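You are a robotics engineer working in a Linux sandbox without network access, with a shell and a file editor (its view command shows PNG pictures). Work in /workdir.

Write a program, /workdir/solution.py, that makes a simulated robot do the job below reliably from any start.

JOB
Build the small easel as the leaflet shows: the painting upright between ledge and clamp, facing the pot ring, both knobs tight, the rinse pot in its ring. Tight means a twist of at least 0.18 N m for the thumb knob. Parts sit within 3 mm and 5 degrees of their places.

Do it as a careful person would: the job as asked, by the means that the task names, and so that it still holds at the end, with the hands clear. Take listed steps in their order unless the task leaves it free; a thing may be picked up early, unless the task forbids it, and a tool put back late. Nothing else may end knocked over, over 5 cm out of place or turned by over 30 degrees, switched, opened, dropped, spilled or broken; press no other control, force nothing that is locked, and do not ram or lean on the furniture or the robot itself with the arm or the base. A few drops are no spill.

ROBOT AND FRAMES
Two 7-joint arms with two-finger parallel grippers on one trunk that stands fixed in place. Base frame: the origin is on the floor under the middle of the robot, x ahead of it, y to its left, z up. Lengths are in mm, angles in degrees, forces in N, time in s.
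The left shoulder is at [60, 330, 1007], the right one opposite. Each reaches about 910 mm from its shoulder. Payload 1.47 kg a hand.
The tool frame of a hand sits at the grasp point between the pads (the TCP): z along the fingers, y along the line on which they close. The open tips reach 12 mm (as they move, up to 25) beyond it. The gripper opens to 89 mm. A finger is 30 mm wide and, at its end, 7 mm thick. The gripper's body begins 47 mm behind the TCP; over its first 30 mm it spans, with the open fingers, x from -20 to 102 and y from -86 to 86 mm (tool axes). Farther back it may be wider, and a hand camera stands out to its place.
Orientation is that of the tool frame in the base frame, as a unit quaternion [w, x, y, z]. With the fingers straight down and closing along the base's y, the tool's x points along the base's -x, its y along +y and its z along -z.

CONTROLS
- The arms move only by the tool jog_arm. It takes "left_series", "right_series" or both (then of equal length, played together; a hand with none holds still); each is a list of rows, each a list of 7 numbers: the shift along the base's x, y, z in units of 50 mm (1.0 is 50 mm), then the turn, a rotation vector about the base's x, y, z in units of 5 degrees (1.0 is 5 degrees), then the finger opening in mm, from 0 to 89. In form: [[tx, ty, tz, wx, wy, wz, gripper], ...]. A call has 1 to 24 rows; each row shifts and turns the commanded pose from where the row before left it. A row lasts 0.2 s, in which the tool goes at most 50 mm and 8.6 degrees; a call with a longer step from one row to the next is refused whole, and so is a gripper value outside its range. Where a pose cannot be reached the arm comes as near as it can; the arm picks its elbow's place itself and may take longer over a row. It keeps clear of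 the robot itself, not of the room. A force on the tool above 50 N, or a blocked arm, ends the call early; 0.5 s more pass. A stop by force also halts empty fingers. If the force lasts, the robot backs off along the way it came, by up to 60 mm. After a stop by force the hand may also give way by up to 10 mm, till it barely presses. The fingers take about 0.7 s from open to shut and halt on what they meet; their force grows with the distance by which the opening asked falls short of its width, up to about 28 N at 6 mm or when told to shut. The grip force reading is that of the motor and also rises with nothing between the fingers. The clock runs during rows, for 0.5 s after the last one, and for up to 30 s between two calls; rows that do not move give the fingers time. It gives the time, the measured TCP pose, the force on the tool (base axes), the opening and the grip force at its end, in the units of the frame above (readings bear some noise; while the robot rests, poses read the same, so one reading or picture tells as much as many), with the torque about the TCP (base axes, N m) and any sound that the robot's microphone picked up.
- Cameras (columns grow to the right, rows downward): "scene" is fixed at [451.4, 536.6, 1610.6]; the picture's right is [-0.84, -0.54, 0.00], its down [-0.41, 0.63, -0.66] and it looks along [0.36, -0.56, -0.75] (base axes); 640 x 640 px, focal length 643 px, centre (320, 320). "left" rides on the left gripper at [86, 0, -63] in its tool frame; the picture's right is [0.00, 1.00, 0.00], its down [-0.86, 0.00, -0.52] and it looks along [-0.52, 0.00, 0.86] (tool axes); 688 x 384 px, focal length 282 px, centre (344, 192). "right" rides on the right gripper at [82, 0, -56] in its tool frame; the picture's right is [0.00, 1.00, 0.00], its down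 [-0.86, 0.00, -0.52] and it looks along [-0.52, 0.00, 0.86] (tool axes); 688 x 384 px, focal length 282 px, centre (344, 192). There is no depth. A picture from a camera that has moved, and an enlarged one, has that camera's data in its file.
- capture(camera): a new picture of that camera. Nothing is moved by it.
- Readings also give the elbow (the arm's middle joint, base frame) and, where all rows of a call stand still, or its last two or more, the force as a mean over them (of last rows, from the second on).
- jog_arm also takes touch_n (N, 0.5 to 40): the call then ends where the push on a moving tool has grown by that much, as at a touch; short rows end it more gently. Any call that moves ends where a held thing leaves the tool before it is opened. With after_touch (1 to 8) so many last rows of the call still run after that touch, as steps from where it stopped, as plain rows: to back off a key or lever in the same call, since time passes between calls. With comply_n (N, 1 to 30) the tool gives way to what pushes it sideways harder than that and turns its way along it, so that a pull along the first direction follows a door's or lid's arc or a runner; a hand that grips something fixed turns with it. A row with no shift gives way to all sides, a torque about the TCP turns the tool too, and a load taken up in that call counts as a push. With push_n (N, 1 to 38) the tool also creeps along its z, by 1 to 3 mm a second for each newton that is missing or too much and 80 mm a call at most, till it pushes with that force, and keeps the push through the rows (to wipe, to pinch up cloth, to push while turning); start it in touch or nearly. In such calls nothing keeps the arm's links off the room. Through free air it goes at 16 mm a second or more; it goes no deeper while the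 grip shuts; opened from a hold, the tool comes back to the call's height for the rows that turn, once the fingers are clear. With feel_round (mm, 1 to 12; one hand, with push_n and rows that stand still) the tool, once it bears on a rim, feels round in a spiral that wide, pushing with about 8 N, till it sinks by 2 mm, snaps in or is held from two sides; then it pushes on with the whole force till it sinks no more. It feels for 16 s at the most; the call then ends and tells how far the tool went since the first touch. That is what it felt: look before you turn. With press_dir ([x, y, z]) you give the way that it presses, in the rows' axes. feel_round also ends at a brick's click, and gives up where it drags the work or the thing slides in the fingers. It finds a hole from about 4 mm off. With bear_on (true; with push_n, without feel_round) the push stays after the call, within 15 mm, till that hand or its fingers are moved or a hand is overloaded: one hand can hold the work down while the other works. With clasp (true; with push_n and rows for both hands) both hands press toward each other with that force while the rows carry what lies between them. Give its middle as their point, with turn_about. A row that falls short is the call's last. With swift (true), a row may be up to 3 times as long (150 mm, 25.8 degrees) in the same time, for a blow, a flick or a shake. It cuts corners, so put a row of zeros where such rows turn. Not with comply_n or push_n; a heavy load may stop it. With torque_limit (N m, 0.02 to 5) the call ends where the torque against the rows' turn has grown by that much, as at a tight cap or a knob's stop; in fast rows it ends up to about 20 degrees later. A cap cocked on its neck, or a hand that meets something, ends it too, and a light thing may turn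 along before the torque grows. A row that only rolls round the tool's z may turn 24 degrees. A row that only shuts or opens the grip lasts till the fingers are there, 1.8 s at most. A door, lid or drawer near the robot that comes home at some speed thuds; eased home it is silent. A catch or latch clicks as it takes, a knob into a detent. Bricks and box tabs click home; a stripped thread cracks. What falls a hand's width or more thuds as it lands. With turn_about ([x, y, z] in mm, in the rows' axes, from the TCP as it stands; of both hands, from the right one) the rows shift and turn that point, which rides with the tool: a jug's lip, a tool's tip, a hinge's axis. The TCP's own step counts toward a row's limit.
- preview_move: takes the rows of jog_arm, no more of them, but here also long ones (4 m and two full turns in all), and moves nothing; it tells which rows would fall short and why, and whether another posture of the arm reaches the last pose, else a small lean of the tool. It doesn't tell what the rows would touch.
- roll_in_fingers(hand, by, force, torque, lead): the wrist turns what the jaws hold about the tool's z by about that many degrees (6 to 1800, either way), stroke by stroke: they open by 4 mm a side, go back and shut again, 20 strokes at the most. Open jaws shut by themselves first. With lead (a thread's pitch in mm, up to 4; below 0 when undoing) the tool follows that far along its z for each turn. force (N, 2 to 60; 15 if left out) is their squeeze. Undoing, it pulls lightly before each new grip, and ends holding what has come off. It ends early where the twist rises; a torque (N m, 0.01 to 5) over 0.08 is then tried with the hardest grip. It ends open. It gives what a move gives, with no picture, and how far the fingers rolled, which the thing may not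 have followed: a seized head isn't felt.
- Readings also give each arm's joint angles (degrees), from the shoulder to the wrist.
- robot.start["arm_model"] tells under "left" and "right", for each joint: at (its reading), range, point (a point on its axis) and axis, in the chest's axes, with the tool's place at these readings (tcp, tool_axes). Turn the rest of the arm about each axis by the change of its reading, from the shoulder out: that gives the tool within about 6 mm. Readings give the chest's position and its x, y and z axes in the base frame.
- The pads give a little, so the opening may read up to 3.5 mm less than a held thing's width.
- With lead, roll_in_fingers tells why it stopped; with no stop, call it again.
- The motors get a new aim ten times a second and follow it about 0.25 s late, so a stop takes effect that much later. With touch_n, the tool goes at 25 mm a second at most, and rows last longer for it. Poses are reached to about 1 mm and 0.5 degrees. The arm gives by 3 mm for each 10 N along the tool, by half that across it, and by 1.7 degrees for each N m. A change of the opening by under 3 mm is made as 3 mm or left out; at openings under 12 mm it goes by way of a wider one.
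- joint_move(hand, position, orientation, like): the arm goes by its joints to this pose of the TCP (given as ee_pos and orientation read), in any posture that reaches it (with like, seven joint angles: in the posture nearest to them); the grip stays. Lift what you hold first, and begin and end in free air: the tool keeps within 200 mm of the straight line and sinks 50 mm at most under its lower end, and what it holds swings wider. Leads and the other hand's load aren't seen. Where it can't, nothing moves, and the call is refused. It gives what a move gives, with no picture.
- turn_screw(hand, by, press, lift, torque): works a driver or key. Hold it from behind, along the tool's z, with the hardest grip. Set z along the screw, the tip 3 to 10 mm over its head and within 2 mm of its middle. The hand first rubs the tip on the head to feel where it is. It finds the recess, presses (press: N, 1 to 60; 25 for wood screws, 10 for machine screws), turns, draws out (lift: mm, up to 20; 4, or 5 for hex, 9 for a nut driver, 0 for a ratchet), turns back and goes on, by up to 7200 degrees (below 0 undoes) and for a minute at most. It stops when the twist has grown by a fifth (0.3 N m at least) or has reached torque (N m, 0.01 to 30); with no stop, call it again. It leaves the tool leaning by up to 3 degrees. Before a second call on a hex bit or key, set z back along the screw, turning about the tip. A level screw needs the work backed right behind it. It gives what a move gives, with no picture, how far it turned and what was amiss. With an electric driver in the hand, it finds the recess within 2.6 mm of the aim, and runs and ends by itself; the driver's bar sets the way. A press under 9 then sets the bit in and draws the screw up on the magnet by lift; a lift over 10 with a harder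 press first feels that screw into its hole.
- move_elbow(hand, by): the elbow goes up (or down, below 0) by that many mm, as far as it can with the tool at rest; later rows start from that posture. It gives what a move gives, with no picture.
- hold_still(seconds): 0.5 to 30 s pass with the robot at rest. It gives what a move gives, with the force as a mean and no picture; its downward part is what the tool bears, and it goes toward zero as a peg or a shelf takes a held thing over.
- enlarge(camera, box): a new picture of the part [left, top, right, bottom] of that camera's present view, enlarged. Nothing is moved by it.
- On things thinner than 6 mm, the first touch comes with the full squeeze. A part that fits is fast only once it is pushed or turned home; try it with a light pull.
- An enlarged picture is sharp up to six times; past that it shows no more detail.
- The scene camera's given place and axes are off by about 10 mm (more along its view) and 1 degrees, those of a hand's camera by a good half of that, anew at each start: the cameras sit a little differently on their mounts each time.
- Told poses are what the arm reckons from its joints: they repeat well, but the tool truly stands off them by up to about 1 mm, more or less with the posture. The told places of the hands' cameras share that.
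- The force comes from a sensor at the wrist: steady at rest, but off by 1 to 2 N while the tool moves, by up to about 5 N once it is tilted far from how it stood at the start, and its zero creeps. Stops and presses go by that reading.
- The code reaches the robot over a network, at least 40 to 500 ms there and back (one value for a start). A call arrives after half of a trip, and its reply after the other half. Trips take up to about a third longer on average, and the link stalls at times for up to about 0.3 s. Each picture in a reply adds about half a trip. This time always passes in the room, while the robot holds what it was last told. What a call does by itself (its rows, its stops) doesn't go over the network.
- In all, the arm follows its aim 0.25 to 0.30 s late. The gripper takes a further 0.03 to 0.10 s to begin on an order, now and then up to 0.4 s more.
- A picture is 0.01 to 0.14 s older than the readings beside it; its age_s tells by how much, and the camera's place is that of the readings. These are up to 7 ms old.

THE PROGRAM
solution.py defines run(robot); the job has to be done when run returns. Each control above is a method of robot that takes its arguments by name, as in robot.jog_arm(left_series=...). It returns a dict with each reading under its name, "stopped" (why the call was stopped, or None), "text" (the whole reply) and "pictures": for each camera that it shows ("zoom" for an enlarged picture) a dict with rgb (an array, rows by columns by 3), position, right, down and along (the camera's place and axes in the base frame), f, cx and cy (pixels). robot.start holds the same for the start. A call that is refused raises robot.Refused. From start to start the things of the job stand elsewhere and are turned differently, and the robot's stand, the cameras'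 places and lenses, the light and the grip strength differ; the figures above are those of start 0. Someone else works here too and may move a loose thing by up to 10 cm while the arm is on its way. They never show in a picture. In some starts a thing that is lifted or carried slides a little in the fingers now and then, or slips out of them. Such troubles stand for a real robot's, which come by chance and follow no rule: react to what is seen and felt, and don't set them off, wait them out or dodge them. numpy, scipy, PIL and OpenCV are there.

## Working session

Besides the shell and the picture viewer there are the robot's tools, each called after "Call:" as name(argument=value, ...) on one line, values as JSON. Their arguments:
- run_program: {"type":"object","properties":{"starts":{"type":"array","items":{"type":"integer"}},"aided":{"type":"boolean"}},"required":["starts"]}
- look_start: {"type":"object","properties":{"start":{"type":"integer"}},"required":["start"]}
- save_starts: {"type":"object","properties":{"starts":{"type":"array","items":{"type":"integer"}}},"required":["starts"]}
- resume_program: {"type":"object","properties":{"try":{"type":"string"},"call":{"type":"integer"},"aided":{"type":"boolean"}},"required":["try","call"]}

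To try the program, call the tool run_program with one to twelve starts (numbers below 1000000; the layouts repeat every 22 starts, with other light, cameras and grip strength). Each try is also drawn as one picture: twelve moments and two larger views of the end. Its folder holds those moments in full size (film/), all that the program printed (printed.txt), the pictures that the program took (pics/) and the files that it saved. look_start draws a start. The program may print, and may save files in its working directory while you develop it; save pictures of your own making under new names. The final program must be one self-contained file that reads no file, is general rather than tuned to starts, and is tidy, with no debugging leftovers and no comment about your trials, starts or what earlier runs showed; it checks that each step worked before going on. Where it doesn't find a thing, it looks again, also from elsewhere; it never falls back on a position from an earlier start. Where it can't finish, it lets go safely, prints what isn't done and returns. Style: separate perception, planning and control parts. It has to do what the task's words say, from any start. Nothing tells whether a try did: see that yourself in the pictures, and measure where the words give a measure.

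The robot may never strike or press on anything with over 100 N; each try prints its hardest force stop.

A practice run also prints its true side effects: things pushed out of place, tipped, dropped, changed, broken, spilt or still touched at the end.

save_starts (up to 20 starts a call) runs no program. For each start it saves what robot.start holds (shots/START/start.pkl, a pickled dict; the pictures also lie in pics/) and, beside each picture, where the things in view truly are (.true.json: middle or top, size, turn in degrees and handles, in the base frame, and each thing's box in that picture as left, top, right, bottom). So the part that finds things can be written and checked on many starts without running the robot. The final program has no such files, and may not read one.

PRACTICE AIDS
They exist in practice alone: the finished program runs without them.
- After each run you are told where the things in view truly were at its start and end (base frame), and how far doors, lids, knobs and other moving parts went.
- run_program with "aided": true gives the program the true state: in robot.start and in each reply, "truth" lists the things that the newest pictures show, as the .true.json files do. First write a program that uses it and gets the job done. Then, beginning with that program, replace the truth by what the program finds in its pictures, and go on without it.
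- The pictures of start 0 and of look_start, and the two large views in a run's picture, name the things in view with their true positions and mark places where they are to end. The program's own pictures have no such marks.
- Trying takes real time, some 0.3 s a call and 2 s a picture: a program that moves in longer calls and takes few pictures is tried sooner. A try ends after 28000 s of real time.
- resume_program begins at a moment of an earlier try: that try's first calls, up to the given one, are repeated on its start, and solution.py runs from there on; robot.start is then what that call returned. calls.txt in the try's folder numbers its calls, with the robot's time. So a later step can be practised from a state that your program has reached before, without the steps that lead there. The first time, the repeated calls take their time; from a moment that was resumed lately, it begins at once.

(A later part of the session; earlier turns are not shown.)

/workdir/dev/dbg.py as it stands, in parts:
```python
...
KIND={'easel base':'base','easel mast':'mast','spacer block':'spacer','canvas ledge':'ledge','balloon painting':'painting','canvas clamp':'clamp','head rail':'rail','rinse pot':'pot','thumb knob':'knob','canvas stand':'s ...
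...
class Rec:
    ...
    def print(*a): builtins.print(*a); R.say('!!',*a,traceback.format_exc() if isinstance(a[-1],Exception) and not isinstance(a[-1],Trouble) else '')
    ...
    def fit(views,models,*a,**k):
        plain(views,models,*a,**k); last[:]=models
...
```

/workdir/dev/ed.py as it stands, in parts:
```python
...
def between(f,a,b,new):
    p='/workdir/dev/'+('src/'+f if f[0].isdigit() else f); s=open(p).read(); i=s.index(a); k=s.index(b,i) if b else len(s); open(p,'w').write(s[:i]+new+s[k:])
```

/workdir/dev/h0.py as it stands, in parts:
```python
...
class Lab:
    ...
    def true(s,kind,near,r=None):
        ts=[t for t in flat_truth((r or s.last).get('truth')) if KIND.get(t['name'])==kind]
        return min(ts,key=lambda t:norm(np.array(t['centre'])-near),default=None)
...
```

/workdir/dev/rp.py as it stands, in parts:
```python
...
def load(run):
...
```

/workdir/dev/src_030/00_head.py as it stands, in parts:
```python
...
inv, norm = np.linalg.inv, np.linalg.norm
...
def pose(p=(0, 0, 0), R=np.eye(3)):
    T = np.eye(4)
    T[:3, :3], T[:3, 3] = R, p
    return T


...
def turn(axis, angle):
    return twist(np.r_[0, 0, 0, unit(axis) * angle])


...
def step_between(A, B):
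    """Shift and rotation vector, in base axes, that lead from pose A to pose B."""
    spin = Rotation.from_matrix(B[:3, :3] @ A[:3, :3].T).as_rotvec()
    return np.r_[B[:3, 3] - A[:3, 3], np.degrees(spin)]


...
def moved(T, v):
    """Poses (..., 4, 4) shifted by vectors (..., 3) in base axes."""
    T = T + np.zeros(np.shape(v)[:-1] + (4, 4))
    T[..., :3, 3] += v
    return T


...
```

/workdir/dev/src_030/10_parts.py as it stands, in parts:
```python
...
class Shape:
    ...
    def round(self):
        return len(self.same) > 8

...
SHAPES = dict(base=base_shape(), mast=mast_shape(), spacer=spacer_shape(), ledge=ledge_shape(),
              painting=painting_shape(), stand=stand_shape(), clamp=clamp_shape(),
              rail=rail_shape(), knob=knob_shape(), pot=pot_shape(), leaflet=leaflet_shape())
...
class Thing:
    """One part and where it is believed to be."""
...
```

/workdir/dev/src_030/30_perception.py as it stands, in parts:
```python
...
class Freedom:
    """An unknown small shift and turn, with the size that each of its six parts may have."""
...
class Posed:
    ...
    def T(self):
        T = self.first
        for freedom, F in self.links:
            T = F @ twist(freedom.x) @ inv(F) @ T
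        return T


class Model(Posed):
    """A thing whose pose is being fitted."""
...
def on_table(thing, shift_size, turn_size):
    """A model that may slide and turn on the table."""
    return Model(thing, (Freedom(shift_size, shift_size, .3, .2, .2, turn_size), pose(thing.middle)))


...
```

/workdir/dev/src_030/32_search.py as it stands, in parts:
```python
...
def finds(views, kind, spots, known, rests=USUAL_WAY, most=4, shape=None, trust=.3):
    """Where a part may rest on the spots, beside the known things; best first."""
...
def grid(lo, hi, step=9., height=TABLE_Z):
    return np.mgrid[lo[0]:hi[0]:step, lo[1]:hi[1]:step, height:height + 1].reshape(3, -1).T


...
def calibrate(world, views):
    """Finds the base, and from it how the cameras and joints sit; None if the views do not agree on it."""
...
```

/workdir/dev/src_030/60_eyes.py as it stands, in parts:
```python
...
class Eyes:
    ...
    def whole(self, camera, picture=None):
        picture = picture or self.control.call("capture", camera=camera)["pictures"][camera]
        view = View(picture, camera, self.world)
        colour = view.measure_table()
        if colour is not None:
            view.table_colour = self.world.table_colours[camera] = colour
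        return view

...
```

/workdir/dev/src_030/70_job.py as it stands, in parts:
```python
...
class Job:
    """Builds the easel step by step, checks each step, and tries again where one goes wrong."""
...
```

View /tmp/a.png

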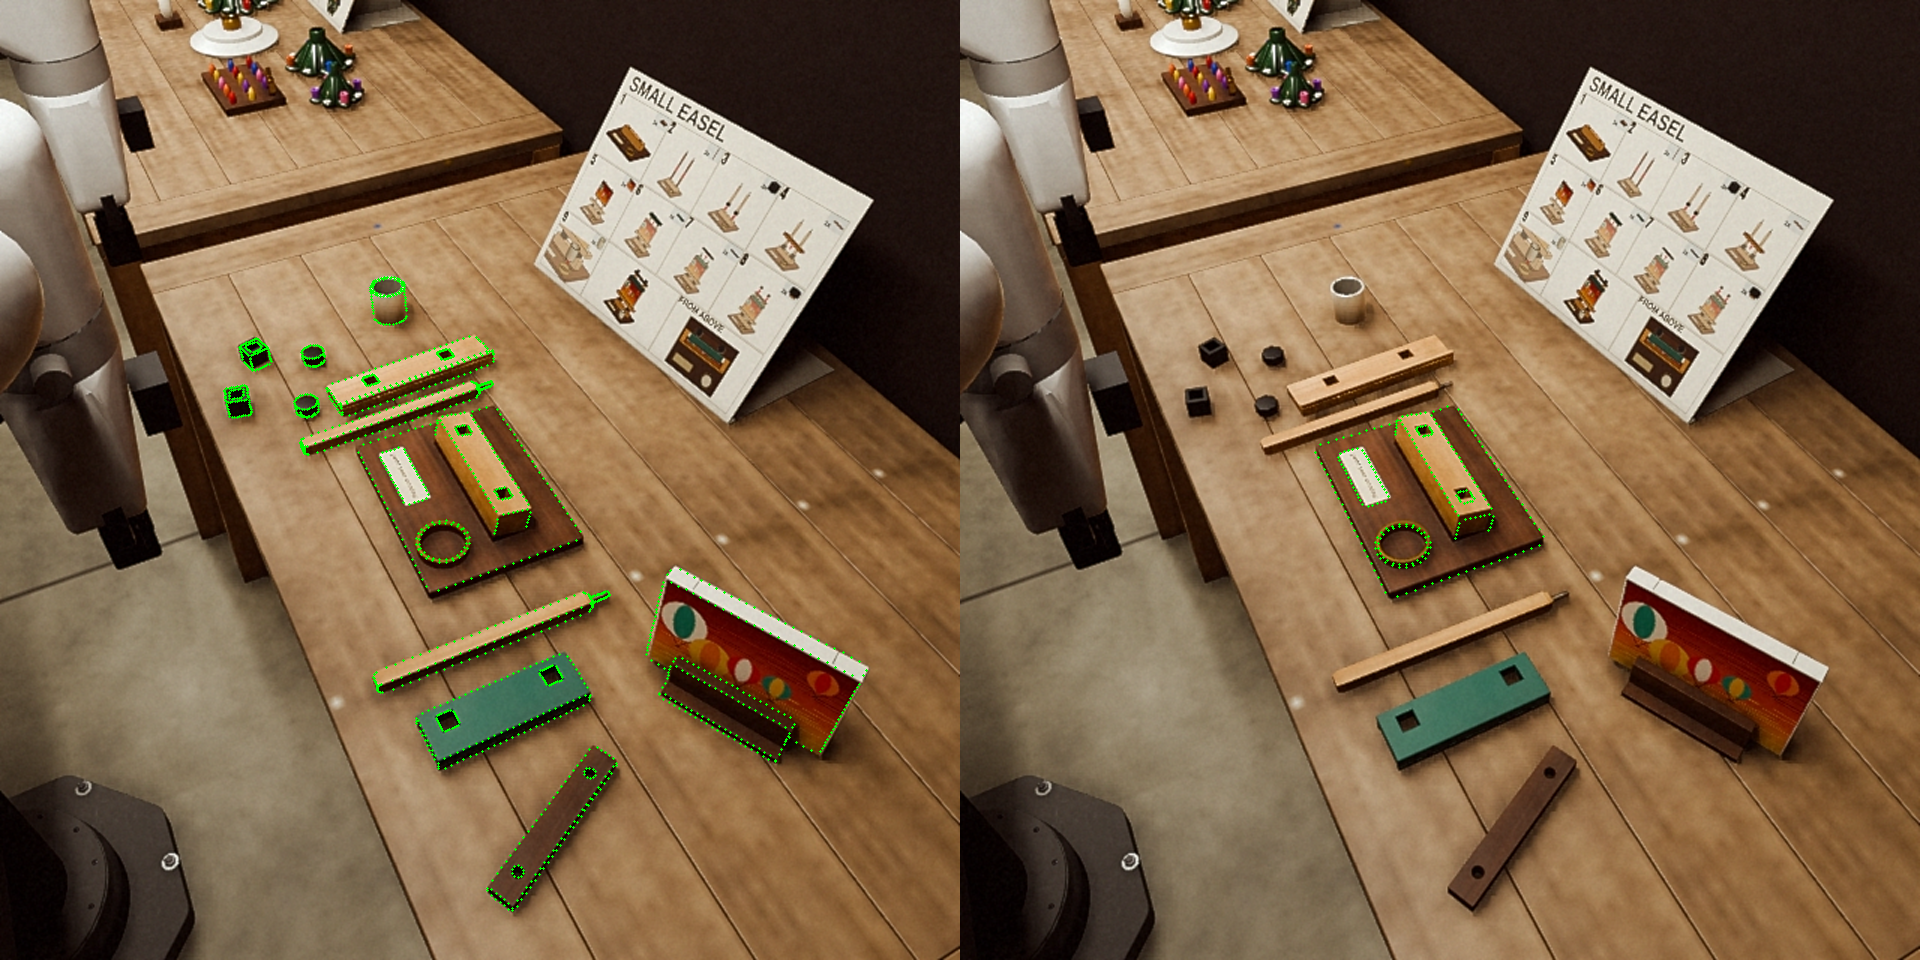

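```bash
cd /workdir/dev; ls ../shots | tr '\n' ' '; python3 -c "
import json;d=json.load(open('../shots/78/pics/000_scene.true.json'));print(json.dumps(d)[:2500])"; cat dbg.py; cat src/25_world.py
```

```text
0 1 10 11 12 13 14 15 16 17 18 19 2 3 4 5 6 7 78 8 9 {"time_s": 0.0, "things": [{"name": "easel base", "centre": [716.0, -80.0, 769.0], "size": [240.0, 185.0, 58.0], "yaw": -92.0, "tilt": 0, "foot_top_z": [740.0, 798.0], "box": [237, 270, 389, 400]}, {"name": "easel mast", "centre": [703.0, 79.0, 748.0], "size": [16.0, 16.0, 261.0], "yaw": -89.0, "tilt": 90, "foot_top_z": [740.0, 756.0], "box": [200, 254, 329, 304]}, {"name": "spacer block", "centre": [525.0, 189.0, 753.0], "size": [28.0, 28.0, 26.0], "yaw": -103.0, "tilt": 0, "foot_top_z": [740.0, 766.0], "box": [150, 257, 168, 279]}, {"name": "easel mast", "centre": [660.0, -271.0, 748.0], "size": [16.0, 16.0, 261.0], "yaw": -92.0, "tilt": 90, "foot_top_z": [740.0, 756.0], "box": [248, 394, 406, 462]}, {"name": "spacer block", "centre": [572.0, 276.0, 753.0], "size": [28.0, 28.0, 26.0], "yaw": -72.0, "tilt": 0, "foot_top_z": [740.0, 766.0], "box": [159, 225, 180, 246]}, {"name": "canvas ledge", "centre": [747.0, 145.0, 750.0], "size": [220.0, 52.0, 21.0], "yaw": 3.0, "tilt": 0, "foot_top_z": [740.0, 761.0], "box": [218, 223, 329, 278]}, {"name": "balloon painting", "centre": [832.0, -435.0, 813.0], "size": [180.0, 130.0, 17.0], "yaw": -63.0, "tilt": 90, "foot_top_z": [748.0, 878.0], "box": [432, 378, 579, 504]}, {"name": "canvas clamp", "centre": [629.0, -348.0, 750.0], "size": [160.0, 51.0, 20.0], "yaw": 0.0, "tilt": 0, "foot_top_z": [740.0, 760.0], "box": [277, 434, 394, 514]}, {"name": "head rail", "centre": [618.0, -465.0, 747.0], "size": [160.0, 26.0, 14.0], "yaw": 26.0, "tilt": 0, "foot_top_z": [740.0, 754.0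], "box": [325, 497, 411, 608]}, {"name": "rinse pot", "centre": [773.0, 286.0, 765.0], "size": [47.0, 47.0, 50.0], "yaw": -111.0, "tilt": 0, "foot_top_z": [740.0, 790.0], "box": [247, 185, 271, 217]}, {"name": "thumb knob", "centre": [601.0, 144.0, 749.0], "size": [30.0, 30.0, 18.0], "yaw": -100.0, "tilt": 0, "foot_top_z": [740.0, 758.0], "box": [196, 263, 213, 278]}, {"name": "thumb knob", "centre": [642.0, 236.0, 749.0], "size": [30.0, 30.0, 18.0], "yaw": -56.0, "tilt": 0, "foot_top_z": [740.0, 758.0], "box": [201, 230, 217, 244]}]}


# ---------------- dev wrapper ----------------
import pickle, os, time, traceback, builtins
np.set_printoptions(precision=1, suppress=True, linewidth=200)
KIND={'easel base':'base','easel mast':'mast','spacer block':'spacer','canvas ledge':'ledge','balloon painting':'painting','canvas clamp':'clamp','head rail':'rail','rinse pot':'pot','thumb knob':'knob','canvas stand':'stand'}
OPT={}
def flat_truth(tr):
    if isinstance(tr,dict):
        if 'things' in tr: return tr['things']
        return [t for v in tr.values() for t in flat_truth(v)]
    return list(tr or [])
class Rec:
    def __init__(s,robot,n=0):
        s.r=robot; s.start=robot.start; s.Refused=robot.Refused; s.n=n; s.log=open('log.txt','w'); s.f=open('rec.pkl','wb'); s.truth=[]; s.t=0
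        s.keep('start',{},robot.start)
    def keep(s,name,k,r):
        d={a:b for a,b in r.items() if a!='pictures'}; d['pictures']={c:{a:(b if a!='rgb' else np.shape(b)) for a,b in p.items()} for c,p in (r.get('pictures') or {}).items()}
        pickle.dump(('call',s.n,name,k,d),s.f); s.f.flush()
        if r.get('pictures') and r.get('truth'):
            new=flat_truth(r['truth']); s.truth=[(s.n,t) for t in new]+[(n,t) for n,t in s.truth if n>s.n-3]
    def say(s,*a): builtins.print(*a,file=s.log); s.log.flush()
    def __getattr__(s,name):
        def call(**k):
            if name=='roll_in_fingers' and OPT.get('skip_roll'): return {'stopped':'skipped twist','text':'','fingers rolled':2200}
            try: r=getattr(s.r,name)(**k)
            except s.Refused as e: s.say('  REFUSED',name,np.array(k.get('like',0)),np.array(k.get('position',0)),str(e)[:200]); raise
            s.n+=1; s.keep(name,k,r); s.t=r.get('time',s.t)
            h=k.get('hand') or ('left' if 'left_series' in k else 'right')
            a={a:(b if not a.endswith('series') else (len(b),np.round(np.sum(b,0)*[50,50,50,5,5,5,1/len(b)],1).tolist())) for a,b in k.items() if a not in('like','orientation','position','press_dir')}
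            if name in('capture','enlarge'): s.say(' ',s.n,name,k['camera']); return r
            extra=[l[:260] for l in r['text'].split('\n') if not l.startswith(('left_','right_','time','chest','stopped')) and 'joints allow' not in l and l.strip()][:4]
            s.say(' ',s.n,name[:5],h[0],*[b if x.endswith('series') else f'{x}={b}' for x,b in a.items() if x!='hand'],np.array(k['like']).round() if 'like' in k else '','dq%.0f'%np.abs(np.array(k['like'])-r[h+'_joint angles']).max() if 'like' in k else '','t=%.0f'%s.t,'p',r.get(h+'_ee_pos'),'F',r.get(h+'_wrist_force'),'g',r.get(h+'_finger_gap'),('STOP '+r['stopped'][:110]) if r['stopped'] else '',extra or '')
            return r
        return call
def state_of(j):
    w=j.world
    return dict(arms={h:{k:(v if k!='held' else None) for k,v in a.__dict__.items()} for h,a in w.arms.items()},things=[(t.kind,t.T.copy(),t.place) for t in w.things],
        held={h:(w.things.index(a.held) if a.held in w.things else None) for h,a in w.arms.items()},world={k:v for k,v in w.__dict__.items() if k not in('arms','things')},gaps=dict(j.control.asked_gap),tight=set(j.tight),used=j.eyes.used,
        first={c:{**p,'rgb':np.shape(p['rgb'])} for c,p in j.eyes.first_pictures.items()})
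def job_from(st,robot):
    w=World({}); w.__dict__.update(st['world'])
    for h,d in st['arms'].items():
        a=Arm.__new__(Arm); a.joint_errors=np.zeros(7); a.told=(d['q'],d['T']); a.__dict__.update(d); w.arms[h]=a
    for k,T,p in st['things']:
        t=Thing(k,T.copy()); t.place=p; w.things.append(t)
    for h,i in st['held'].items(): w.arms[h].held=None if i is None else w.things[i]
    c=Control.__new__(Control); c.robot=robot; c.world=w; c.planner=Planner(w); c.asked_gap=dict(st['gaps'])
    e=Eyes.__new__(Eyes); e.control,e.world,e.planner,e.used=c,w,c.planner,st['used']; e.base_lost=False; e.first_pictures={k:{**p,'rgb':np.zeros(p['rgb'],np.uint8)} for k,p in st['first'].items()}
    j=Job.__new__(Job); j.control,j.world,j.planner,j.eyes=c,w,c.planner,e; j.tight=set(st.get('tight',()))
    return j
def versus(R,t):
    ts=[x for n,x in R.truth if KIND.get(x['name'])==t.kind]
    if not ts: return '%s %s'%(t.kind,t.middle)
    x=min(ts,key=lambda x:norm(np.array(x['centre'])-t.middle)); k=2 if t.kind=='mast' and abs(t.T[2,2])<.5 else 0
    return '%s %s err %s yaw %.1f/%s tilt %.1f/%s'%(t.kind,t.middle,t.middle-x['centre'],yaw_of(t.T[:,k])-90*(k==2),x['yaw'],np.degrees(np.arccos(min(1,abs(t.T[2,2])))),x.get('tilt'))
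def instrument(j,R):
    global print, fit
    def print(*a): builtins.print(*a); R.say('!!',*a,traceback.format_exc() if isinstance(a[-1],Exception) and not isinstance(a[-1],Trouble) else '')
    plain=fit; last=[]
    def fit(views,models,*a,**k):
        plain(views,models,*a,**k); last[:]=models
    def enc(a):
        return ('things',[j.world.things.index(x) for x in a]) if isinstance(a,list) else ('arm',a.name) if isinstance(a,Arm) else ('thing',j.world.things.index(a)) if isinstance(a,Thing) and a in j.world.things else ('val',a)
    def wrap(obj,name,after=None,snap=True):
        f=getattr(obj,name)
        def g(*a,**k):
            if snap: pickle.dump(('state',R.n,name,[enc(x) for x in a],state_of(j)),R.f); R.f.flush()
            t=time.process_time()
            if name in('mount','place_base','recover','find_missing','adjust'): R.say('==',name,*[x for x in a],'call',R.n,'t=%.0f'%R.t)
            r=f(*a,**k)
            if after: R.say('#',name,after(r,*a),'cpu %.1f'%(time.process_time()-t))
            return r
        setattr(obj,name,g)
    sup=lambda: ' '.join('%s:%.2f/%d'%(m.thing.kind[:3],m.support,m.seen) for m in last)
    W=j.world
    offs=lambda: ' '.join('%s%s'%(t.kind[:3],j.offset(t)) for t in W.things if t.mounted and t.kind in('painting','clamp'))
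    tr=lambda: ' '.join(versus(R,t) for t in W.things if t.mounted and t.kind in('painting','clamp'))
    wrap(j.eyes,'survey',lambda r:'edge %s '%W.table_edge+' '.join('%s %s'%(c,step_between(np.eye(4),E)) for c,E in W.lens_errors.items())+' dq '+' '.join(str(a.joint_errors.round(2).tolist()) for a in W.arms.values())+''.join('\n#    %s'%versus(R,t) for t in W.things))
    wrap(j.eyes,'find_missing',lambda r,*a:W.missing())
    wrap(j.eyes,'before_pick',lambda r,arm,t:versus(R,t))
    wrap(j.eyes,'before_placing',lambda r,arm,p:versus(R,arm.held)+' | '+sup())
    wrap(j.eyes,'after_placing',lambda r,arm,t:'%s %s | %s | %d %s'%(r,versus(R,t),sup(),0,offs()))
    wrap(j.eyes,'between_fingers',lambda r,arm,t:'%s %s'%(r,sup()))
    wrap(j.eyes,'find_on_easel',lambda r,k,n:'%s %s %s'%(k,n,W.seated(k,n) and versus(R,W.seated(k,n))))
    wrap(j.eyes,'inspect',lambda r,a:'%s | %s | %s\n#    %s'%([t.kind for t in r],sup(),offs(),tr()))
    wrap(j,'level',lambda r,*a:r,False); wrap(j,'nudge',lambda r,*a:a[1:],False); wrap(j,'work_down',lambda r,*a:a[2],False)
    wrap(j.eyes,'find_stud',lambda r,t,v:versus(R,t),False)
    wrap(j,'adjust',lambda r,t:t.kind); wrap(j,'feel_for_stud',lambda r,*a:r,False); wrap(j,'tighten',lambda r,*a:r,False); wrap(j,'start_thread',lambda r,*a:r,False)
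    wrap(j,'mount'); wrap(j,'place_base',lambda r:'%s %s'%(r,versus(R,W.one('base')))); wrap(j,'recover')
    wrap(j,'lower',lambda r,arm,seat,*a:'height %.1f lateral %s'%(r,apply(inv(seat.T),arm.held.T[:3,3])[:2]),False)
    wrap(j.planner,'next_move',lambda m,*a:'%s %s cost %.1f table %s hook %s toolz %s -> %s'%(m.arm.name,m.thing.middle,m.cost,m.seat.on_table,m.hook,m.pick.poses[0][:3,2].round(2).tolist(),m.place.poses[0][:3,2].round(2).tolist()),False)
def run(robot):
    if 'resume' in OPT:
        n,st=pickle.load(open(OPT['resume'],'rb')); R=Rec(robot,n); j=job_from(st,R); j.control.note(robot.start); j.eyes.survey=lambda: None
    else: R=Rec(robot); j=Job(R)
    instrument(j,R)
    try: (OPT.get('main') or Job.run)(j)
    except Exception:
        R.say(traceback.format_exc()); builtins.print(traceback.format_exc()[-500:])
    import resource; R.say('END t=%.0f cpu %.0f mem %d'%(R.t,time.process_time(),resource.getrusage(0).ru_maxrss//1024))
class World:
    """What the program believes about the arms, the table and the things on it."""

    def __init__(self, arms):
        self.arms = arms
        self.things = []
        self.table_edge = 480.
        self.unseen = [box((470, -700, TABLE_Z), (1500, 600, TABLE_Z + 150)),
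                       box((790, -700, TABLE_Z), (1500, 600, TABLE_Z + 300))]
        self.lens_errors = {camera: np.eye(4) for camera in HANDS + ("scene",)}
        self.table_colours = {}

    def all(self, kind):
        return [thing for thing in self.things if thing.kind == kind]

    def one(self, kind):
        return self.all(kind)[0]

    def seated(self, kind, number):
        return next((thing for thing in self.all(kind) if thing.place == number), None)

    def standing(self, without=()):
        """The things that no hand holds."""
        held = [arm.held for arm in self.arms.values()]
        return [thing for thing in self.things if thing not in held and thing not in without]

    def going_with(self, thing):
        """A thing and those that move along when it is pushed."""
        if thing.kind == "base":
            return [other for other in self.things if other.mounted or other is thing]
        stands = self.all("stand") if thing.kind == "painting" else []
        return [thing] + [stand for stand in stands if norm(stand.middle - thing.middle) < 80]

    def missing(self):
        """The kinds of the kit's parts that are not found, in the kit's groups."""
        groups = [[kind for k, kind in enumerate(kinds) if kinds[:k + 1].count(kind) > len(self.all(kind))]
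                  for kinds in KIT]
        return [kinds for kinds in groups if kinds]

    def boxes(self, without=()):
        """Boxes round all that a hand has to keep off."""
        table = box((self.table_edge - 15, -1000, TABLE_Z - 300), (1500, 1000, TABLE_Z))
        trunk = box((-250, -420, 0), (150, 420, 980))
        bounds = [box((-250, -1000, 0), (1500, -670, 2000)), box((400, 650, 0), (1500, 1000, 1100))]
        things = [b for thing in self.standing(without) for b in thing.boxes()]
        return [table, trunk] + bounds + self.unseen + things

    def solids(self, without=()):
        """Boxes that can hide a thing from a camera."""
        return [(thing.T @ B, half) for thing in self.things if thing not in without
                for B, half in thing.shape.solids]

    def robot_screens(self, camera):
        """Boxes and balls for the parts of the robot that can block a camera's view."""
        boxes, balls = [], []
        for arm in self.arms.values():
            boxes += [(arm.T @ B, half + 1) for B, half in finger_boxes(arm.gap)]
            body = arm.hand_balls(arm.gap)
            body = body[(body[:, 2] < -50) & ((body[:, 0] < 30) | (arm.name != camera))]
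            balls += [carried(arm.T, body), arm.link_balls(arm.q) + [0, 0, 0, 12]]
        return boxes, np.vstack(balls)
```

```bash
cd /workdir/dev; cat src/00_head.py src/10_parts.py
```

```text
"""Builds the small easel: masts, spacers, ledge, painting, clamp, head rail, knobs, rinse pot.

Sections: geometry and part models, robot model, perception, planning, control, the job.
Lengths are in mm, angles in degrees, and a pose is a 4 x 4 matrix in the robot's base frame.
"""
import itertools
from collections import namedtuple

import cv2
import numpy as np
from scipy.sparse.csgraph import dijkstra
from scipy.spatial.transform import Rotation


class Trouble(Exception):
    """A step did not go as planned; it may be tried again."""


# ======================================================================================
# Geometry
# ======================================================================================
X, Y, Z = np.eye(3)
inv, norm = np.linalg.inv, np.linalg.norm


def unit(v):
    v = np.asarray(v, float)
    return v / np.maximum(norm(v, axis=-1, keepdims=True), 1e-12)


def pose(p=(0, 0, 0), R=np.eye(3)):
    T = np.eye(4)
    T[:3, :3], T[:3, 3] = R, p
    return T


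def shift(x=0., y=0., z=0.):
    return pose((x, y, z))


def twist(v):
    """Pose from a shift and a rotation vector."""
    return pose(v[:3], Rotation.from_rotvec(np.radians(v[3:6])).as_matrix())


def turn(axis, angle):
    return twist(np.r_[0, 0, 0, unit(axis) * angle])


def apply(T, points):
    return np.asarray(points, float) @ T[:3, :3].T + T[:3, 3]


def frame(p, y, z):
    """Pose at p with the given z axis and its y axis as near to y as can be."""
    z = unit(z)
    x = unit(np.cross(y, z))
    return pose(p, np.array([x, np.cross(z, x), z]).T)


def step_between(A, B):
    """Shift and rotation vector, in base axes, that lead from pose A to pose B."""
    spin = Rotation.from_matrix(B[:3, :3] @ A[:3, :3].T).as_rotvec()
    return np.r_[B[:3, 3] - A[:3, 3], np.degrees(spin)]


def apart(A, B):
    """Distance and angle between two poses."""
    d = step_between(A, B)
    return norm(d[:3]), norm(d[3:])


def blend(A, B, t):
    d = step_between(A, B) * t
    return pose(A[:3, 3] + d[:3], twist(d)[:3, :3] @ A[:3, :3])


def heading(angle):
    return np.array([np.cos(np.radians(angle)), np.sin(np.radians(angle)), 0.])


def yaw_of(v):
    return np.degrees(np.arctan2(v[1], v[0]))


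def box(lo, hi, T=np.eye(4)):
    """A box as its middle pose and half sizes."""
    lo, hi = np.asarray(lo, float), np.asarray(hi, float)
    return T @ pose((lo + hi) / 2), np.abs(hi - lo) / 2


def box_distances(points, boxes):
    """Signed distances of points (..., 3) from each of the boxes: (..., boxes)."""
    R = np.concatenate([T[:3, :3] for T, _ in boxes], axis=1)
    offset = np.concatenate([T[:3, 3] @ T[:3, :3] for T, _ in boxes])
    d = np.abs(points @ R - offset) - np.concatenate([half for _, half in boxes])
    a, b, c = d[..., 0::3], d[..., 1::3], d[..., 2::3]
    outside = np.sqrt(np.maximum(a, 0) ** 2 + np.maximum(b, 0) ** 2 + np.maximum(c, 0) ** 2)
    return outside + np.minimum(np.maximum(np.maximum(a, b), c), 0)


def hidden(points, eye, boxes, balls=()):
    """Which of the points (n, 3) have a box or a ball between themselves and the eye."""
    rays = eye - points
    covered = np.zeros(len(points), bool)
    if len(boxes):
        R = np.concatenate([T[:3, :3] for T, _ in boxes], axis=1)
        start = points @ R - np.concatenate([T[:3, 3] @ T[:3, :3] for T, _ in boxes])
        half, pace = np.concatenate([half for _, half in boxes]) - .4, rays @ R + 1e-9
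        ends = np.array([(-half - start) / pace, (half - start) / pace])
        ends = ends.reshape(2, len(points), len(boxes), 3)
        enters, leaves = ends.min(0).max(-1), ends.max(0).min(-1)
        covered |= (np.maximum(enters, 0) < np.minimum(leaves, 1)).any(1)
    if len(balls):
        to_ball, away = balls[:, :3] - eye, -unit(rays)
        along = away @ to_ball.T
        covered |= (((to_ball ** 2).sum(1) - along ** 2 < balls[:, 3] ** 2) & (along > 0)
                    & (along < norm(rays, axis=1)[:, None])).any(1)
    return covered


def fill_with_balls(boxes, largest=14.):
    """Balls (x, y, z, radius) that roughly fill the boxes."""
    balls = []
    for T, half in boxes:
        r = np.clip(half.min(), 4., largest)
        spans = [np.linspace(-max(h - r, 0), max(h - r, 0), int(np.ceil(max(h - r, 0) / r)) + 1)
                 for h in half]
        centres = apply(T, list(itertools.product(*spans)))
        balls.append(np.c_[centres, np.full(len(centres), r)])
    return np.concatenate(balls)


def carried(T, balls):
    """Balls moved by one pose or by a stack of poses."""
    centres = balls[:, :3] @ np.swapaxes(T[..., :3, :3], -1, -2) + T[..., None, :3, 3]
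    return np.concatenate([centres, np.broadcast_to(balls[:, 3:], centres.shape[:-1] + (1,))], -1)


def moved(T, v):
    """Poses (..., 4, 4) shifted by vectors (..., 3) in base axes."""
    T = T + np.zeros(np.shape(v)[:-1] + (4, 4))
    T[..., :3, 3] += v
    return T


def clearance(balls, boxes):
    """The least gap between balls (..., n, 4) and the boxes."""
    centres = balls[..., :3].reshape(-1, 3)
    lo, hi = centres.min(0, initial=1e4), centres.max(0, initial=-1e4)
    near = [(T, half) for T, half in boxes
            if norm(np.clip(T[:3, 3], lo, hi) - T[:3, 3]) < norm(half) + 150] or boxes[:1]
    return (box_distances(balls[..., :3], near).min(-1) - balls[..., 3]).min(-1)


def gap_between(balls, others):
    """The least gap between balls (..., n, 4) and other balls (m, 4)."""
    a, b = balls[..., :3], others[:, :3]
    square = (a * a).sum(-1)[..., None] - 2 * a @ b.T + (b * b).sum(-1)
    return (np.sqrt(np.maximum(square, 0)) - balls[..., 3:] - others[:, 3]).min((-1, -2))


# ======================================================================================
# Part models
# ======================================================================================
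TABLE_Z = 740.
MAST_X = 55.            # the masts stand this far to either side of the easel's middle
MAST_WOOD, MAST_TIP = 239., 261.                # from a mast's foot to its shoulder and stud's tip
HEIGHTS = dict(spacer=34., ledge=60., painting=74., clamp=198., rail=239., knob=253.)   # likewise
BRIDGES = ("ledge", "clamp")                    # these slide down both masts at once
MAST_FRAME = shift(0, 23, 54) @ turn(X, -10)    # top of the socket block; z along the masts
MAST_PLAY = .9          # a mast sags back by this angle in its socket
RING = shift(70, -56, 16)                       # floor of the pot ring
RING_GRIPS = [(axis, 57, [apply(RING, (0, 0, 8))]) for axis in (X, Y)]
STAND_FOOT = 8.         # the painting stands this high above the table
LEAFLET_LEAN = 30.
# Lit faces against the table's colour: mean and spread of log brightness, red/green, blue/green.
PAINTS = dict(table=((-.03, 0, 0), (.22, .07, .11)), light=((.25, -.03, .04), (.13, .06, .09)),
              dark=((-.75, .27, -.2), (.33, .1, .17)), black=((-1.2, .06, .12), (.5, .11, .12)),
              green=((-.6, -.9, .17), (.3, .28, .12)), white=((.3, -.17, .25), (.33, .08, .12)),
              red=((-1.2, 1.5, -.3), (.7, .6, .5)), linen=((-.4, -.08, .15), (.5, .1, .14)),
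              brass=((0, -.05, -.4), (.5, .12, .7)))
UPRIGHT_PAINTS = ("red", "linen")       # the painting's front and back; they are seen in the shade


class Shape:
    """A rigid part in its own frame: boxes that bound it, and samples of its edges and faces.

    An edge sample is a row of: point, tangent, the normals of the two faces that meet there, and
    for the outline of a drum its signed radius. A face sample is: point, normal, paint.
    """

    def __init__(self):
        self.boxes = []         # bound the part
        self.solids = []        # lie within it, and so hide its own edges
        self.edges = np.zeros((0, 13))
        self.skin = np.zeros((0, 7))
        self.grips = []         # closing axis, width, points that the pads may be set on
        self.same = [np.eye(4)]     # turns that leave the part as it is

    @property
    def round(self):
        return len(self.same) > 8

    def add_edge(self, a, b, n1, n2, spacing=6., radius=0.):
        a, b = np.asarray(a, float), np.asarray(b, float)
        n = int(np.clip(norm(b - a) / spacing, 2, 24))
        points = a + np.outer((np.arange(n) + 1) / (n + 1), b - a)
        rest = np.tile(np.r_[unit(b - a), unit(n1), unit(n2), radius], (n, 1))
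        self.edges = np.vstack([self.edges, np.c_[points, rest]])

    def add_skin(self, points, normal, paint):
        rows = [np.r_[point, normal, list(PAINTS).index(paint)] for point in points]
        self.skin = np.vstack([self.skin, rows])

    def add_box(self, lo, hi, paint, T=np.eye(4), spacing=6., skip=lambda middle: False):
        self.boxes.append(box(lo, hi, T))
        self.solids.append(self.boxes[-1])
        ends = np.array([lo, hi], float)
        for k, i, j in ((0, 1, 2), (1, 2, 0), (2, 0, 1)):
            for si, sj in itertools.product((0, 1), repeat=2):
                a = ends.copy()
                a[:, i], a[:, j] = ends[si, i], ends[sj, j]
                if not skip(a.mean(0)):
                    self.add_edge(*apply(T, a), T[:3, i] * (2 * si - 1), T[:3, j] * (2 * sj - 1),
                                  spacing)
        counts = np.round((ends[1] - ends[0]) / (5 * spacing)).astype(int)
        for k, side in itertools.product(range(3), (0, 1)):
            spans = [np.linspace(a, b, 2 * n + 1)[1::2] for a, b, n in zip(*ends, counts)]
            spans[k] = [ends[side, k]]
            if paint and all(len(span) for span in spans):
                self.add_skin(apply(T, list(itertools.product(*spans))), T[:3, k] * (2 * side - 1),
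                              paint)

    def add_rectangle(self, middle, width, depth, up=1, T=np.eye(4), spacing=3.5):
        """The rim of a hole, or a label, in a face that looks up or down."""
        corners = apply(T, np.add(middle, np.array(
            [[-1, -1, 0], [1, -1, 0], [1, 1, 0], [-1, 1, 0]]) * [width / 2, depth / 2, 0]))
        for k in range(4):
            self.add_edge(corners[k - 1], corners[k], T[:3, 2] * up, T[:3, 2] * up, spacing)

    def add_circle(self, middle, radius, up=1, outer=False, n=24):
        for angle in np.arange(n) * 360 / n:
            d = heading(angle)
            row = np.r_[middle + radius * d, np.cross(Z, d), Z * up, d if outer else Z * up, 0]
            self.edges = np.vstack([self.edges, row])

    def add_drum(self, radius, bottom, top, paint, rims=(-1, 1), spacing=3.):
        self.boxes.append(box((-radius, -radius, bottom), (radius, radius, top)))
        self.solids.append(box(*np.array([[-1, -1, 0], [1, 1, 0]]) * radius * .7
                               + [Z * bottom, Z * top]))
        for side in (-1, 1):
            self.add_edge(Z * bottom, Z * top, 0 * Z, 0 * Z, spacing, side * radius)
            if side in rims:
                self.add_circle(Z * (top if side > 0 else bottom), radius, side, True,
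                                int(np.clip(2 * radius, 8, 32)))
        for d in [heading(angle) for angle in range(0, 360, 45)] if paint else []:
            self.add_skin([radius * d + Z * (bottom + top) / 2], d, paint)

    def finish(self, *turns):
        """Completes the shape; the turns are the ways it lies on a table, the usual one first."""
        corners = np.concatenate([apply(T, half * list(itertools.product((-1, 1), repeat=3)))
                                  for T, half in self.boxes])
        self.middle = (corners.min(0) + corners.max(0)) / 2
        self.radius = norm(corners - self.middle, axis=1).max()
        self.rests = []
        for T in (turns or (np.eye(4),)):
            middle = apply(T, self.middle)
            self.rests.append(shift(-middle[0], -middle[1], -apply(T, corners)[:, 2].min()) @ T)
        self.balls = fill_with_balls(self.boxes)
        return self

    def rest_like(self, T):
        """The number of the way of lying that is nearest to the pose T."""
        return int(np.argmax([max((T @ S)[2, :3] @ rest[2, :3] for S in self.same)
                              for rest in self.rests]))


def flat(T):
    """The pose on the table that is nearest to T."""
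    return shift(*T[:2, 3], TABLE_Z) @ turn(Z, yaw_of(T[:, 0]))


def spins(n):
    return [turn(Z, 360 * k / n) for k in range(n)]


def base_shape():
    s = Shape()
    s.add_box((-119.6, -92.1, 0), (119.6, 92.1, 15), None, spacing=10, skip=lambda m: m[2] < 10)
    s.add_box((-85, -20, -33), (85, 20, 0), "light", MAST_FRAME, skip=lambda m: m[2] < -30)
    for side in (-1, 1):
        s.add_rectangle((side * MAST_X, 0, 0), 16.5, 16.5, T=MAST_FRAME)
    s.add_rectangle((-50, -56, 16.3), 90.5, 30.5, spacing=6)
    for radius in (25.6, 29):
        s.add_circle(apply(RING, (0, 0, 12)), radius)
    s.boxes.append(box((-29, -29, 0), (29, 29, 12), RING))
    s.add_skin([(x, y, 16) for x in (-107, -55, 15, 108) for y in (-82, -22, 80)], Z, "dark")
    s.add_skin([(x, -47, 16) for x in (-80, -60, -40, -20)], Z, "white")
    s.grips = [(MAST_FRAME[:3, 1], 40, [apply(MAST_FRAME, (x, 0, -12)) for x in (0, -25, 25)])]
    return s.finish()


def stud_shape(s):
    s.add_drum(2.9, MAST_WOOD, MAST_TIP, None, rims=(1,), spacing=1.5)
    return s


def mast_shape():
    s = Shape()
    s.add_box((-8, -8, 6), (8, 8, MAST_WOOD - 6), "light", spacing=5,
              skip=lambda m: abs(m[2] - MAST_WOOD / 2) > 9)
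    for T in spins(4):
        side, beside = T[:3, 0], T[:3, 1]
        for z, up in ((0, -1), (MAST_WOOD, 1)):
            end, slope = 6 * side + z * Z, side + Z * up / 3
            s.add_edge(end - 6 * beside, end + 6 * beside, Z * up, slope, spacing=2)
            s.add_edge(end + 6 * beside, end + 2 * side + 8 * beside - 6 * up * Z,
                       slope, beside + Z * up / 3)
    s.solids.append(box((-6, -6, 0), (6, 6, MAST_WOOD)))
    s.boxes = [box((-8, -8, 0), (8, 8, MAST_WOOD))]
    stud_shape(s)
    s.grips = [(axis, 16, [Z * z for z in (130, 110, 90, 150)]) for axis in (X, Y)]
    s.same = spins(4)
    return s.finish(turn(Y, 90))


def spacer_shape():
    s = Shape()
    s.add_box((-13.9, -13.9, 0), (13.9, 13.9, 26), "black", spacing=3)
    s.add_rectangle((0, 0, 26), 17.6, 17.6)
    s.add_rectangle((0, 0, 0), 17.6, 17.6, -1)
    s.grips = [(axis, 28, [Z * 13]) for axis in (X, Y)]
    s.same = spins(4) + [T @ shift(z=26) @ turn(X, 180) for T in spins(4)]
    return s.finish(np.eye(4), turn(X, 90))


def ledge_shape():
    s = Shape()
    s.add_box((-110, -34, 0), (110, 18, 14), "light", skip=lambda m: m[1] < -33 and m[2] > 13)
    s.add_box((-110, -34, 14), (110, -29.5, 21), None, skip=lambda m: m[2] < 15)
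    for side, (z, up) in itertools.product((-1, 1), ((0, -1), (14, 1))):
        s.add_rectangle((side * MAST_X, 0, z), 18, 18, up, spacing=2.5)
    s.grips = [(Y, 52, [np.array([x, -8, 7]) for x in (0, -40, 40, -80, 80, -92, 92)])]
    return s.finish(np.eye(4), turn(X, 180), turn(X, 90), turn(X, -90))


def clamp_shape():
    s = Shape()
    s.add_box((-80, -32.7, 0), (80, 17.8, 20), "green", skip=lambda m: m[2] < 1 and abs(m[0]) > 70)
    for side in (-1, 1):
        s.add_rectangle((side * MAST_X, 0, 20), 18, 18, spacing=2.5)
        s.add_rectangle((side * MAST_X, 0, 6), 18, 18, -1, spacing=2.5)
        s.add_edge((side * 80, -28.7, 6), (side * 80, 13.8, 6), X * side, -Z)
    for y, side in ((-28.7, 1), (13.8, -1)):
        s.add_edge((-80, y, 0), (80, y, 0), Y * side, -Z)
    s.solids = [box((-80, -32.7, 6), (80, 17.8, 20)), box((-80, -32.7, 0), (80, -28.7, 6)),
                box((-80, 13.8, 0), (80, 17.8, 6))]
    s.grips = [(Y, 51, [np.array([x, -7.5, 12]) for x in (0, -20, 20)])]
    return s.finish(np.eye(4), turn(X, 180), turn(X, 90), turn(X, -90))


def rail_shape():
    s = Shape()
    s.add_box((-80, -13, 0), (80, 13, 14), "dark", spacing=5)
    for side, (z, up) in itertools.product((-1, 1), ((0, -1), (14, 1))):
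        s.add_circle(np.array([side * MAST_X, 0, z]), 5, up, n=10)
    points = [np.array([x, 0, 7]) for x in (0, -20, 20)]
    s.grips = [(Y, 26, points), (Z, 14, points)]
    s.same = spins(2) + [T @ shift(z=14) @ turn(X, 180) for T in spins(2)]
    return s.finish(np.eye(4), turn(X, 90))


def painting_shape(thickness=17.):
    s, half = Shape(), thickness / 2
    s.add_box((-90, -half, 0), (90, half, 130), None)
    s.add_skin([(x, 0, 130) for x in range(-80, 81, 20)], Z, "white")
    for side in (-1, 1):
        s.add_skin([(side * 90, 0, z) for z in (30, 70, 110)], X * side, "white")
    for side, paint in ((-1, "red"), (1, "linen")):
        s.add_skin([(x, side * half, z) for x in range(-45, 46, 18) for z in (114, 124)], Y * side, paint)
    s.grips = [(Y, 17, [np.array([x, 0, 118]) for x in (0, -25, 25, -50, 50, -72, 72)])]
    return s.finish(np.eye(4), turn(X, -90), turn(X, 90))


def stand_shape():
    s = Shape()
    s.add_box((-60, -35, 0), (60, 35, 8), "dark")
    for side in (-1, 1):
        s.add_box((-60, min(side * 9.5, side * 21), 8), (60, max(side * 9.5, side * 21), 40), "dark",
                  skip=lambda m: m[2] < 9)
    s.same = spins(2)
    return s.finish()


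def knob_shape():
    s = Shape()
    s.add_drum(14.4, 5, 18, "black")
    s.add_drum(9, 0, 5, None, rims=(-1,))
    s.add_circle(0 * Z, 3, -1, n=6)
    round_about = np.array([heading(angle) for angle in range(0, 360, 45)])
    s.add_skin(np.vstack([10 * round_about, 5 * round_about[::2]]) + Z * 18, Z, "black")
    s.add_skin(12 * round_about + Z * 5, -Z, "black")
    s.add_skin(6 * round_about[::2], -Z, "brass")
    s.grips = [(heading(a), 29, [Z * 12]) for a in np.arange(0, 180, 22.5)]
    s.same = spins(16)
    return s.finish(np.eye(4), turn(X, 180), turn(X, 90))


def pot_shape():
    s = Shape()
    s.add_drum(23.5, 2, 50, "white", spacing=5)
    s.boxes = [box((-23.5, -23.5, 0), (23.5, 23.5, 50))]
    s.add_circle(Z * 50, 20.5)
    round_about = np.array([heading(angle) for angle in range(0, 360, 30)])
    s.add_skin(np.vstack([22 * round_about, 15 * round_about[::2]]) + Z * 50, Z, "white")
    s.add_skin(15 * round_about, -Z, "white")
    s.grips = [(heading(a), 47, [Z * 36]) for a in np.arange(0, 180, 22.5)]
    s.same = spins(16)
    return s.finish(np.eye(4), turn(X, 180), turn(X, 90))


def leaflet_shape():
    s = Shape()
    board = turn(X, -LEAFLET_LEAN)
    s.add_box((-210, 0, 0), (210, 2, 302), None, board, spacing=15, skip=lambda m: m[1] > .5)
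    s.add_skin(apply(board, [(x, 0, z) for x in range(-180, 181, 45) for z in (30, 130, 230, 280)]),
               -board[:3, 1], "white")
    s.boxes.append(box((-210, 0, 70), (210, 40, 302), board))
    return s.finish()


SHAPES = dict(base=base_shape(), mast=mast_shape(), spacer=spacer_shape(), ledge=ledge_shape(),
              painting=painting_shape(), stand=stand_shape(), clamp=clamp_shape(),
              rail=rail_shape(), knob=knob_shape(), pot=pot_shape(), leaflet=leaflet_shape())
SQUEEZED_PAINTING = painting_shape(11.)     # the canvas gives in the grip
STUD = stud_shape(Shape())
END_FOR_END = shift(z=MAST_WOOD) @ turn(X, 180)     # turns a mast round
KIT = (["clamp", "ledge", "painting"], ["mast", "mast", "rail", "pot"],
       ["spacer", "spacer", "knob", "knob"])    # from the easiest to find to the hardest


class Thing:
    """One part and where it is believed to be."""

    def __init__(self, kind, T, shape=None):
        self.kind, self.shape, self.T = kind, shape or SHAPES[kind], T
        self.place = None       # the number of its seat, once it is mounted

    @property
    def mounted(self):
        return self.place is not None

    @property
    def middle(self):
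        return apply(self.T, self.shape.middle)

    def boxes(self, T=None):
        T = self.T if T is None else T
        return [(T @ B, half) for B, half in self.shape.boxes]


def as_one(thing, things, eyes):
    """A thing whose shape takes in all of the things, as far as most of the eyes see them."""
    s = Shape()
    for other in things:
        T, part = inv(thing.T) @ other.T, other.shape
        edges, R = part.edges[part.edges[:, 12] == 0], T[:3, :3].T
        directions = (edges[:, 3:12].reshape(-1, 3) @ R).reshape(-1, 9)
        s.edges = np.vstack([s.edges, np.c_[apply(T, edges[:, :3]), directions, edges[:, 12]]])
        s.skin = np.vstack([s.skin, np.c_[apply(T, part.skin[:, :3]), part.skin[:, 3:6] @ R, part.skin[:, 6]]])
        s.boxes += other.boxes(T)
        s.solids += [(T @ B, half) for B, half in part.solids]
    s.edges, s.skin = (
        rows[np.mean([hidden(rows[:, :3], eye, s.solids) for eye in apply(inv(thing.T), eyes)], 0) < .5]
        for rows in (s.edges, s.skin))
    return Thing(thing.kind, thing.T, s.finish())
```

```bash
cd /workdir/dev; export OMP_NUM_THREADS=1 OPENBLAS_NUM_THREADS=1; cat > /tmp/e.py <<'E'
from ed import *
between('src/32_search.py','def base_in(view):','def calibrate(','''def misplacement(view, things):
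    """The move of all the things as one that lays them best on a view, and their models so moved.

    Edges that run side by side can hold a fit in a wrong place, so it starts from several distances.
    """
    middle, options = things[0].middle, []
    for farther in (0, -.015, .015, -.03, .03):
        freedom = Freedom(20, 20, 20, 2, 2, 2)
        freedom.x[:3] = farther * (middle - view.T[:3, 3])
        models = [Model(thing, (freedom, pose(middle))) for thing in things]
        fit([view], models, reaches=(8, 6, 4, 3, 2, 1.5, 1))
        options.append(models)
    models = max(options, key=lambda models: sum(model.support * model.seen for model in models))
    return models[0].T @ inv(things[0].T), models


def base_in(view):
    """The base as one view alone shows it, or None."""
    base = finds([view], "base", grid((540, -330), (900, 160), 12), [], most=2)[0].thing
    model, = misplacement(view, [base])[1]
    view.maps.clear()
    return Thing("base", model.T) if model.support > .62 and model.seen > 120 else None


''')
E
cat ed.py; cp -r src src_030b; PYTHONPATH=. python3 /tmp/e.py; grep -n "def calibrate" -B4 -A3 src/32_search.py; ./build.sh dbg.py
cat > t55.py <<'E'
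# scene calibration on saved starts with true part poses
from rp import *
import json,os
np.set_printoptions(precision=1,suppress=True)
rec=load('030_start78'); st=[x for x in rec[1] if x[1]=='place_base'][0][3]
ref=[Thing(k,T) for k,T,p in st['things']]
def truth(s): return [t for t in json.load(open(f'../shots/{s}/pics/000_scene.true.json'))['things'] if t['name'] in KIND]
C={}
for t in truth(78):
    m=min(ref,key=lambda x:norm(x.middle-t['centre'])+1e3*(x.kind!=KIND[t['name']])); R=turn(Z,-t['yaw'])[:3,:3]@m.T[:3,:3]
    C[m.kind]=np.round(R) if not m.shape.round else np.eye(3)
    if m.kind=='spacer': C[m.kind]=np.eye(3)
def things_of(s):
    out=[]
    for t in truth(s):
        k=KIND[t['name']]
        if k not in C: continue
        R=turn(Z,t['yaw'])[:3,:3]@C[k]; out.append(Thing(k,pose(t['centre']-R@SHAPES[k].middle,R)))
    return out
class Rb:
    Refused=Exception
    def __init__(s,start): s.start=start
for s in sys.argv[1:]:
    j=Job(Rb(pickle.load(open(f'../shots/{s}/start.pkl','rb')))); v=j.eyes.whole('scene',j.eyes.first_pictures['scene']); ts=things_of(s)
    t=time.process_time(); b=base_in(v)
    if not b or ts[0].kind!='base': print(s,'no base',ts[0].kind); continue
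    def sup(): 
        ms=[on_table(Thing(t.kind,t.T),1,1) for t in ts]; fit([v],ms,reaches=(1.5,1)); return sum(m.support*m.seen for m in ms)/sum(m.seen for m in ms)
    v.first=ts[0].T@inv(b.T)@v.first; e1=step_between(np.eye(4),inv(v.told)@v.T); s1=sup(); t1=time.process_time()
    M,ms=misplacement(v,ts); v.first=inv(M)@v.first; t2=time.process_time()
    print(s,'base',e1,'%.2f'%s1,'all',step_between(np.eye(4),inv(v.told)@v.T),'%.2f'%sup(),'cpu %.1f %.1f'%(t1-t,t2-t1),flush=True)
E
python3 t55.py 78 0 1 2 3 4 5 6 7 8 9 10 11 12 13 14 15 16 17 18 19
```

```text
def sub(f,a,b,n=1):
    s=open('/workdir/dev/'+('src/'+f if f[0].isdigit() else f)).read(); assert s.count(a)>=1,(f,a); assert n==0 or s.count(a)==n,(f,a,s.count(a)); open('/workdir/dev/'+('src/'+f if f[0].isdigit() else f),'w').write(s.replace(a,b))
def between(f,a,b,new):
    p='/workdir/dev/'+('src/'+f if f[0].isdigit() else f); s=open(p).read(); i=s.index(a); k=s.index(b,i) if b else len(s); open(p,'w').write(s[:i]+new+s[k:])
250-    view.maps.clear()
251-    return Thing("base", model.T) if model.support > .62 and model.seen > 120 else None
252-
253-
254:def calibrate(world, views):
255-    """Finds the base, and from it how the cameras and joints sit; None if the views do not agree on it."""
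256-    found = [(view, base_in(view)) for view in views]
257-    found = [(view, base) for view, base in found if base]
2760 ../solution.py
78 base [ -6.5  -5.4 -17.1   0.6  -0.7  -0.4] 0.88 all [-10.7  -4.7 -14.9   0.6  -0.4  -0.2] 0.89 cpu 0.7 0.6
0 base [-9.2  3.1  7.5  0.4 -0.3 -0.1] 0.85 all [-15.9  -2.1   6.    0.2   0.1  -0. ] 0.89 cpu 0.7 0.6
1 base [10.4  3.1 -8.7 -1.  -1.1  0.2] 0.91 all [10.9  0.  -9.  -1.1 -1.2  0.1] 0.92 cpu 0.7 0.6
2 base [ 4.8 -3.  12.4  0.8  0.5  0.8] 0.90 all [ 5.  -2.9 15.1  0.8  0.5  0.7] 0.90 cpu 0.7 0.6
3 base [-3.7  4.3 -4.5 -0.8  0.1  1.1] 0.89 all [-1.2  3.3 -2.9 -0.8 -0.   0.9] 0.90 cpu 0.7 0.7
4 base [ 7.4 -7.8 -3.3  0.8  0.3  0.2] 0.91 all [ 3.6 -5.7 -0.5  0.9  0.5  0.1] 0.92 cpu 0.7 0.6
5 base [ 0.9  9.9 -4.9 -0.1 -0.4 -0.3] 0.90 all [-3.8  9.2 -3.9 -0.1 -0.1 -0. ] 0.94 cpu 0.7 0.7
6 base [-19.6   9.   11.7   0.5   0.3   0.5] 0.92 all [-17.1   4.9   7.7   0.3   0.1   0.6] 0.93 cpu 0.7 0.6
7 base [ 15.4 -17.    7.   -0.3  -0.1  -2.1] 0.94 all [ 7.   1.2 14.6  0.3  0.1 -2.1] 0.94 cpu 0.7 0.6
8 base [ 7.6 -3.5 15.7 -0.  -0.2 -0.4] 0.87 all [ 5.9 -7.4 12.3 -0.3 -0.2 -0.9] 0.92 cpu 0.7 0.6
9 base [-15.3   1.5 -11.9  -0.1  -0.5   0.2] 0.85 all [-6.2  8.7 -8.7  0.3 -0.9 -0.1] 0.90 cpu 0.7 0.6
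10 base [-5.8  1.6  2.6 -0.2  0.   0.3] 0.93 all [-5.2  0.8  4.2 -0.2 -0.   0.3] 0.92 cpu 0.7 0.6
11 base [15.1  4.8  8.2  0.4 -1.  -0.5] 0.92 all [ 9.3  2.8  5.5  0.4 -0.8 -0.4] 0.92 cpu 0.8 0.7
12 base [  8.6 -10.1  16.5  -0.6   0.7  -0.3] 0.83 all [  3.4 -11.5  17.4  -0.7   1.   -0.2] 0.85 cpu 0.7 0.7
13 base [  7.7   2.1 -17.6   0.1  -0.2  -0.4] 0.85 all [ -0.5   4.2 -15.3   0.2   0.2  -0.1] 0.93 cpu 0.8 0.7
14 base [ 2.   4.8 -4.9  0.  -1.  -1.6] 0.89 all [-3.5 -0.8 -5.9 -0.2 -0.7 -1.2] 0.93 cpu 0.7 0.7
15 base [ 10.   -7.4 -25.7   0.5   0.1   0.2] 0.82 all [  3.4  -1.5 -21.9   0.8   0.5   0.3] 0.89 cpu 0.8 0.7
16 base [  4.4  -7.1 -22.7   0.1  -1.   -0. ] 0.87 all [ -0.5  -6.7 -21.2   0.1  -0.8   0.3] 0.92 cpu 0.7 0.7
17 base [-9.7 12.1 18.3  1.2  0.2 -0.9] 0.76 all [-8.2 -4.4  2.7  0.3  0.1 -0.7] 0.90 cpu 0.7 0.6
18 base [-2.4 11.7  0.4  0.5  0.1 -0.3] 0.88 all [ 0.2  8.9  0.4  0.4 -0.  -0.5] 0.90 cpu 0.7 0.6
19 base [-2.4  2.7  8.7 -0.9  0.5 -1.5] 0.85 all [-6.4  3.4 10.3 -0.8  0.8 -1.3] 0.86 cpu 0.7 0.6
```

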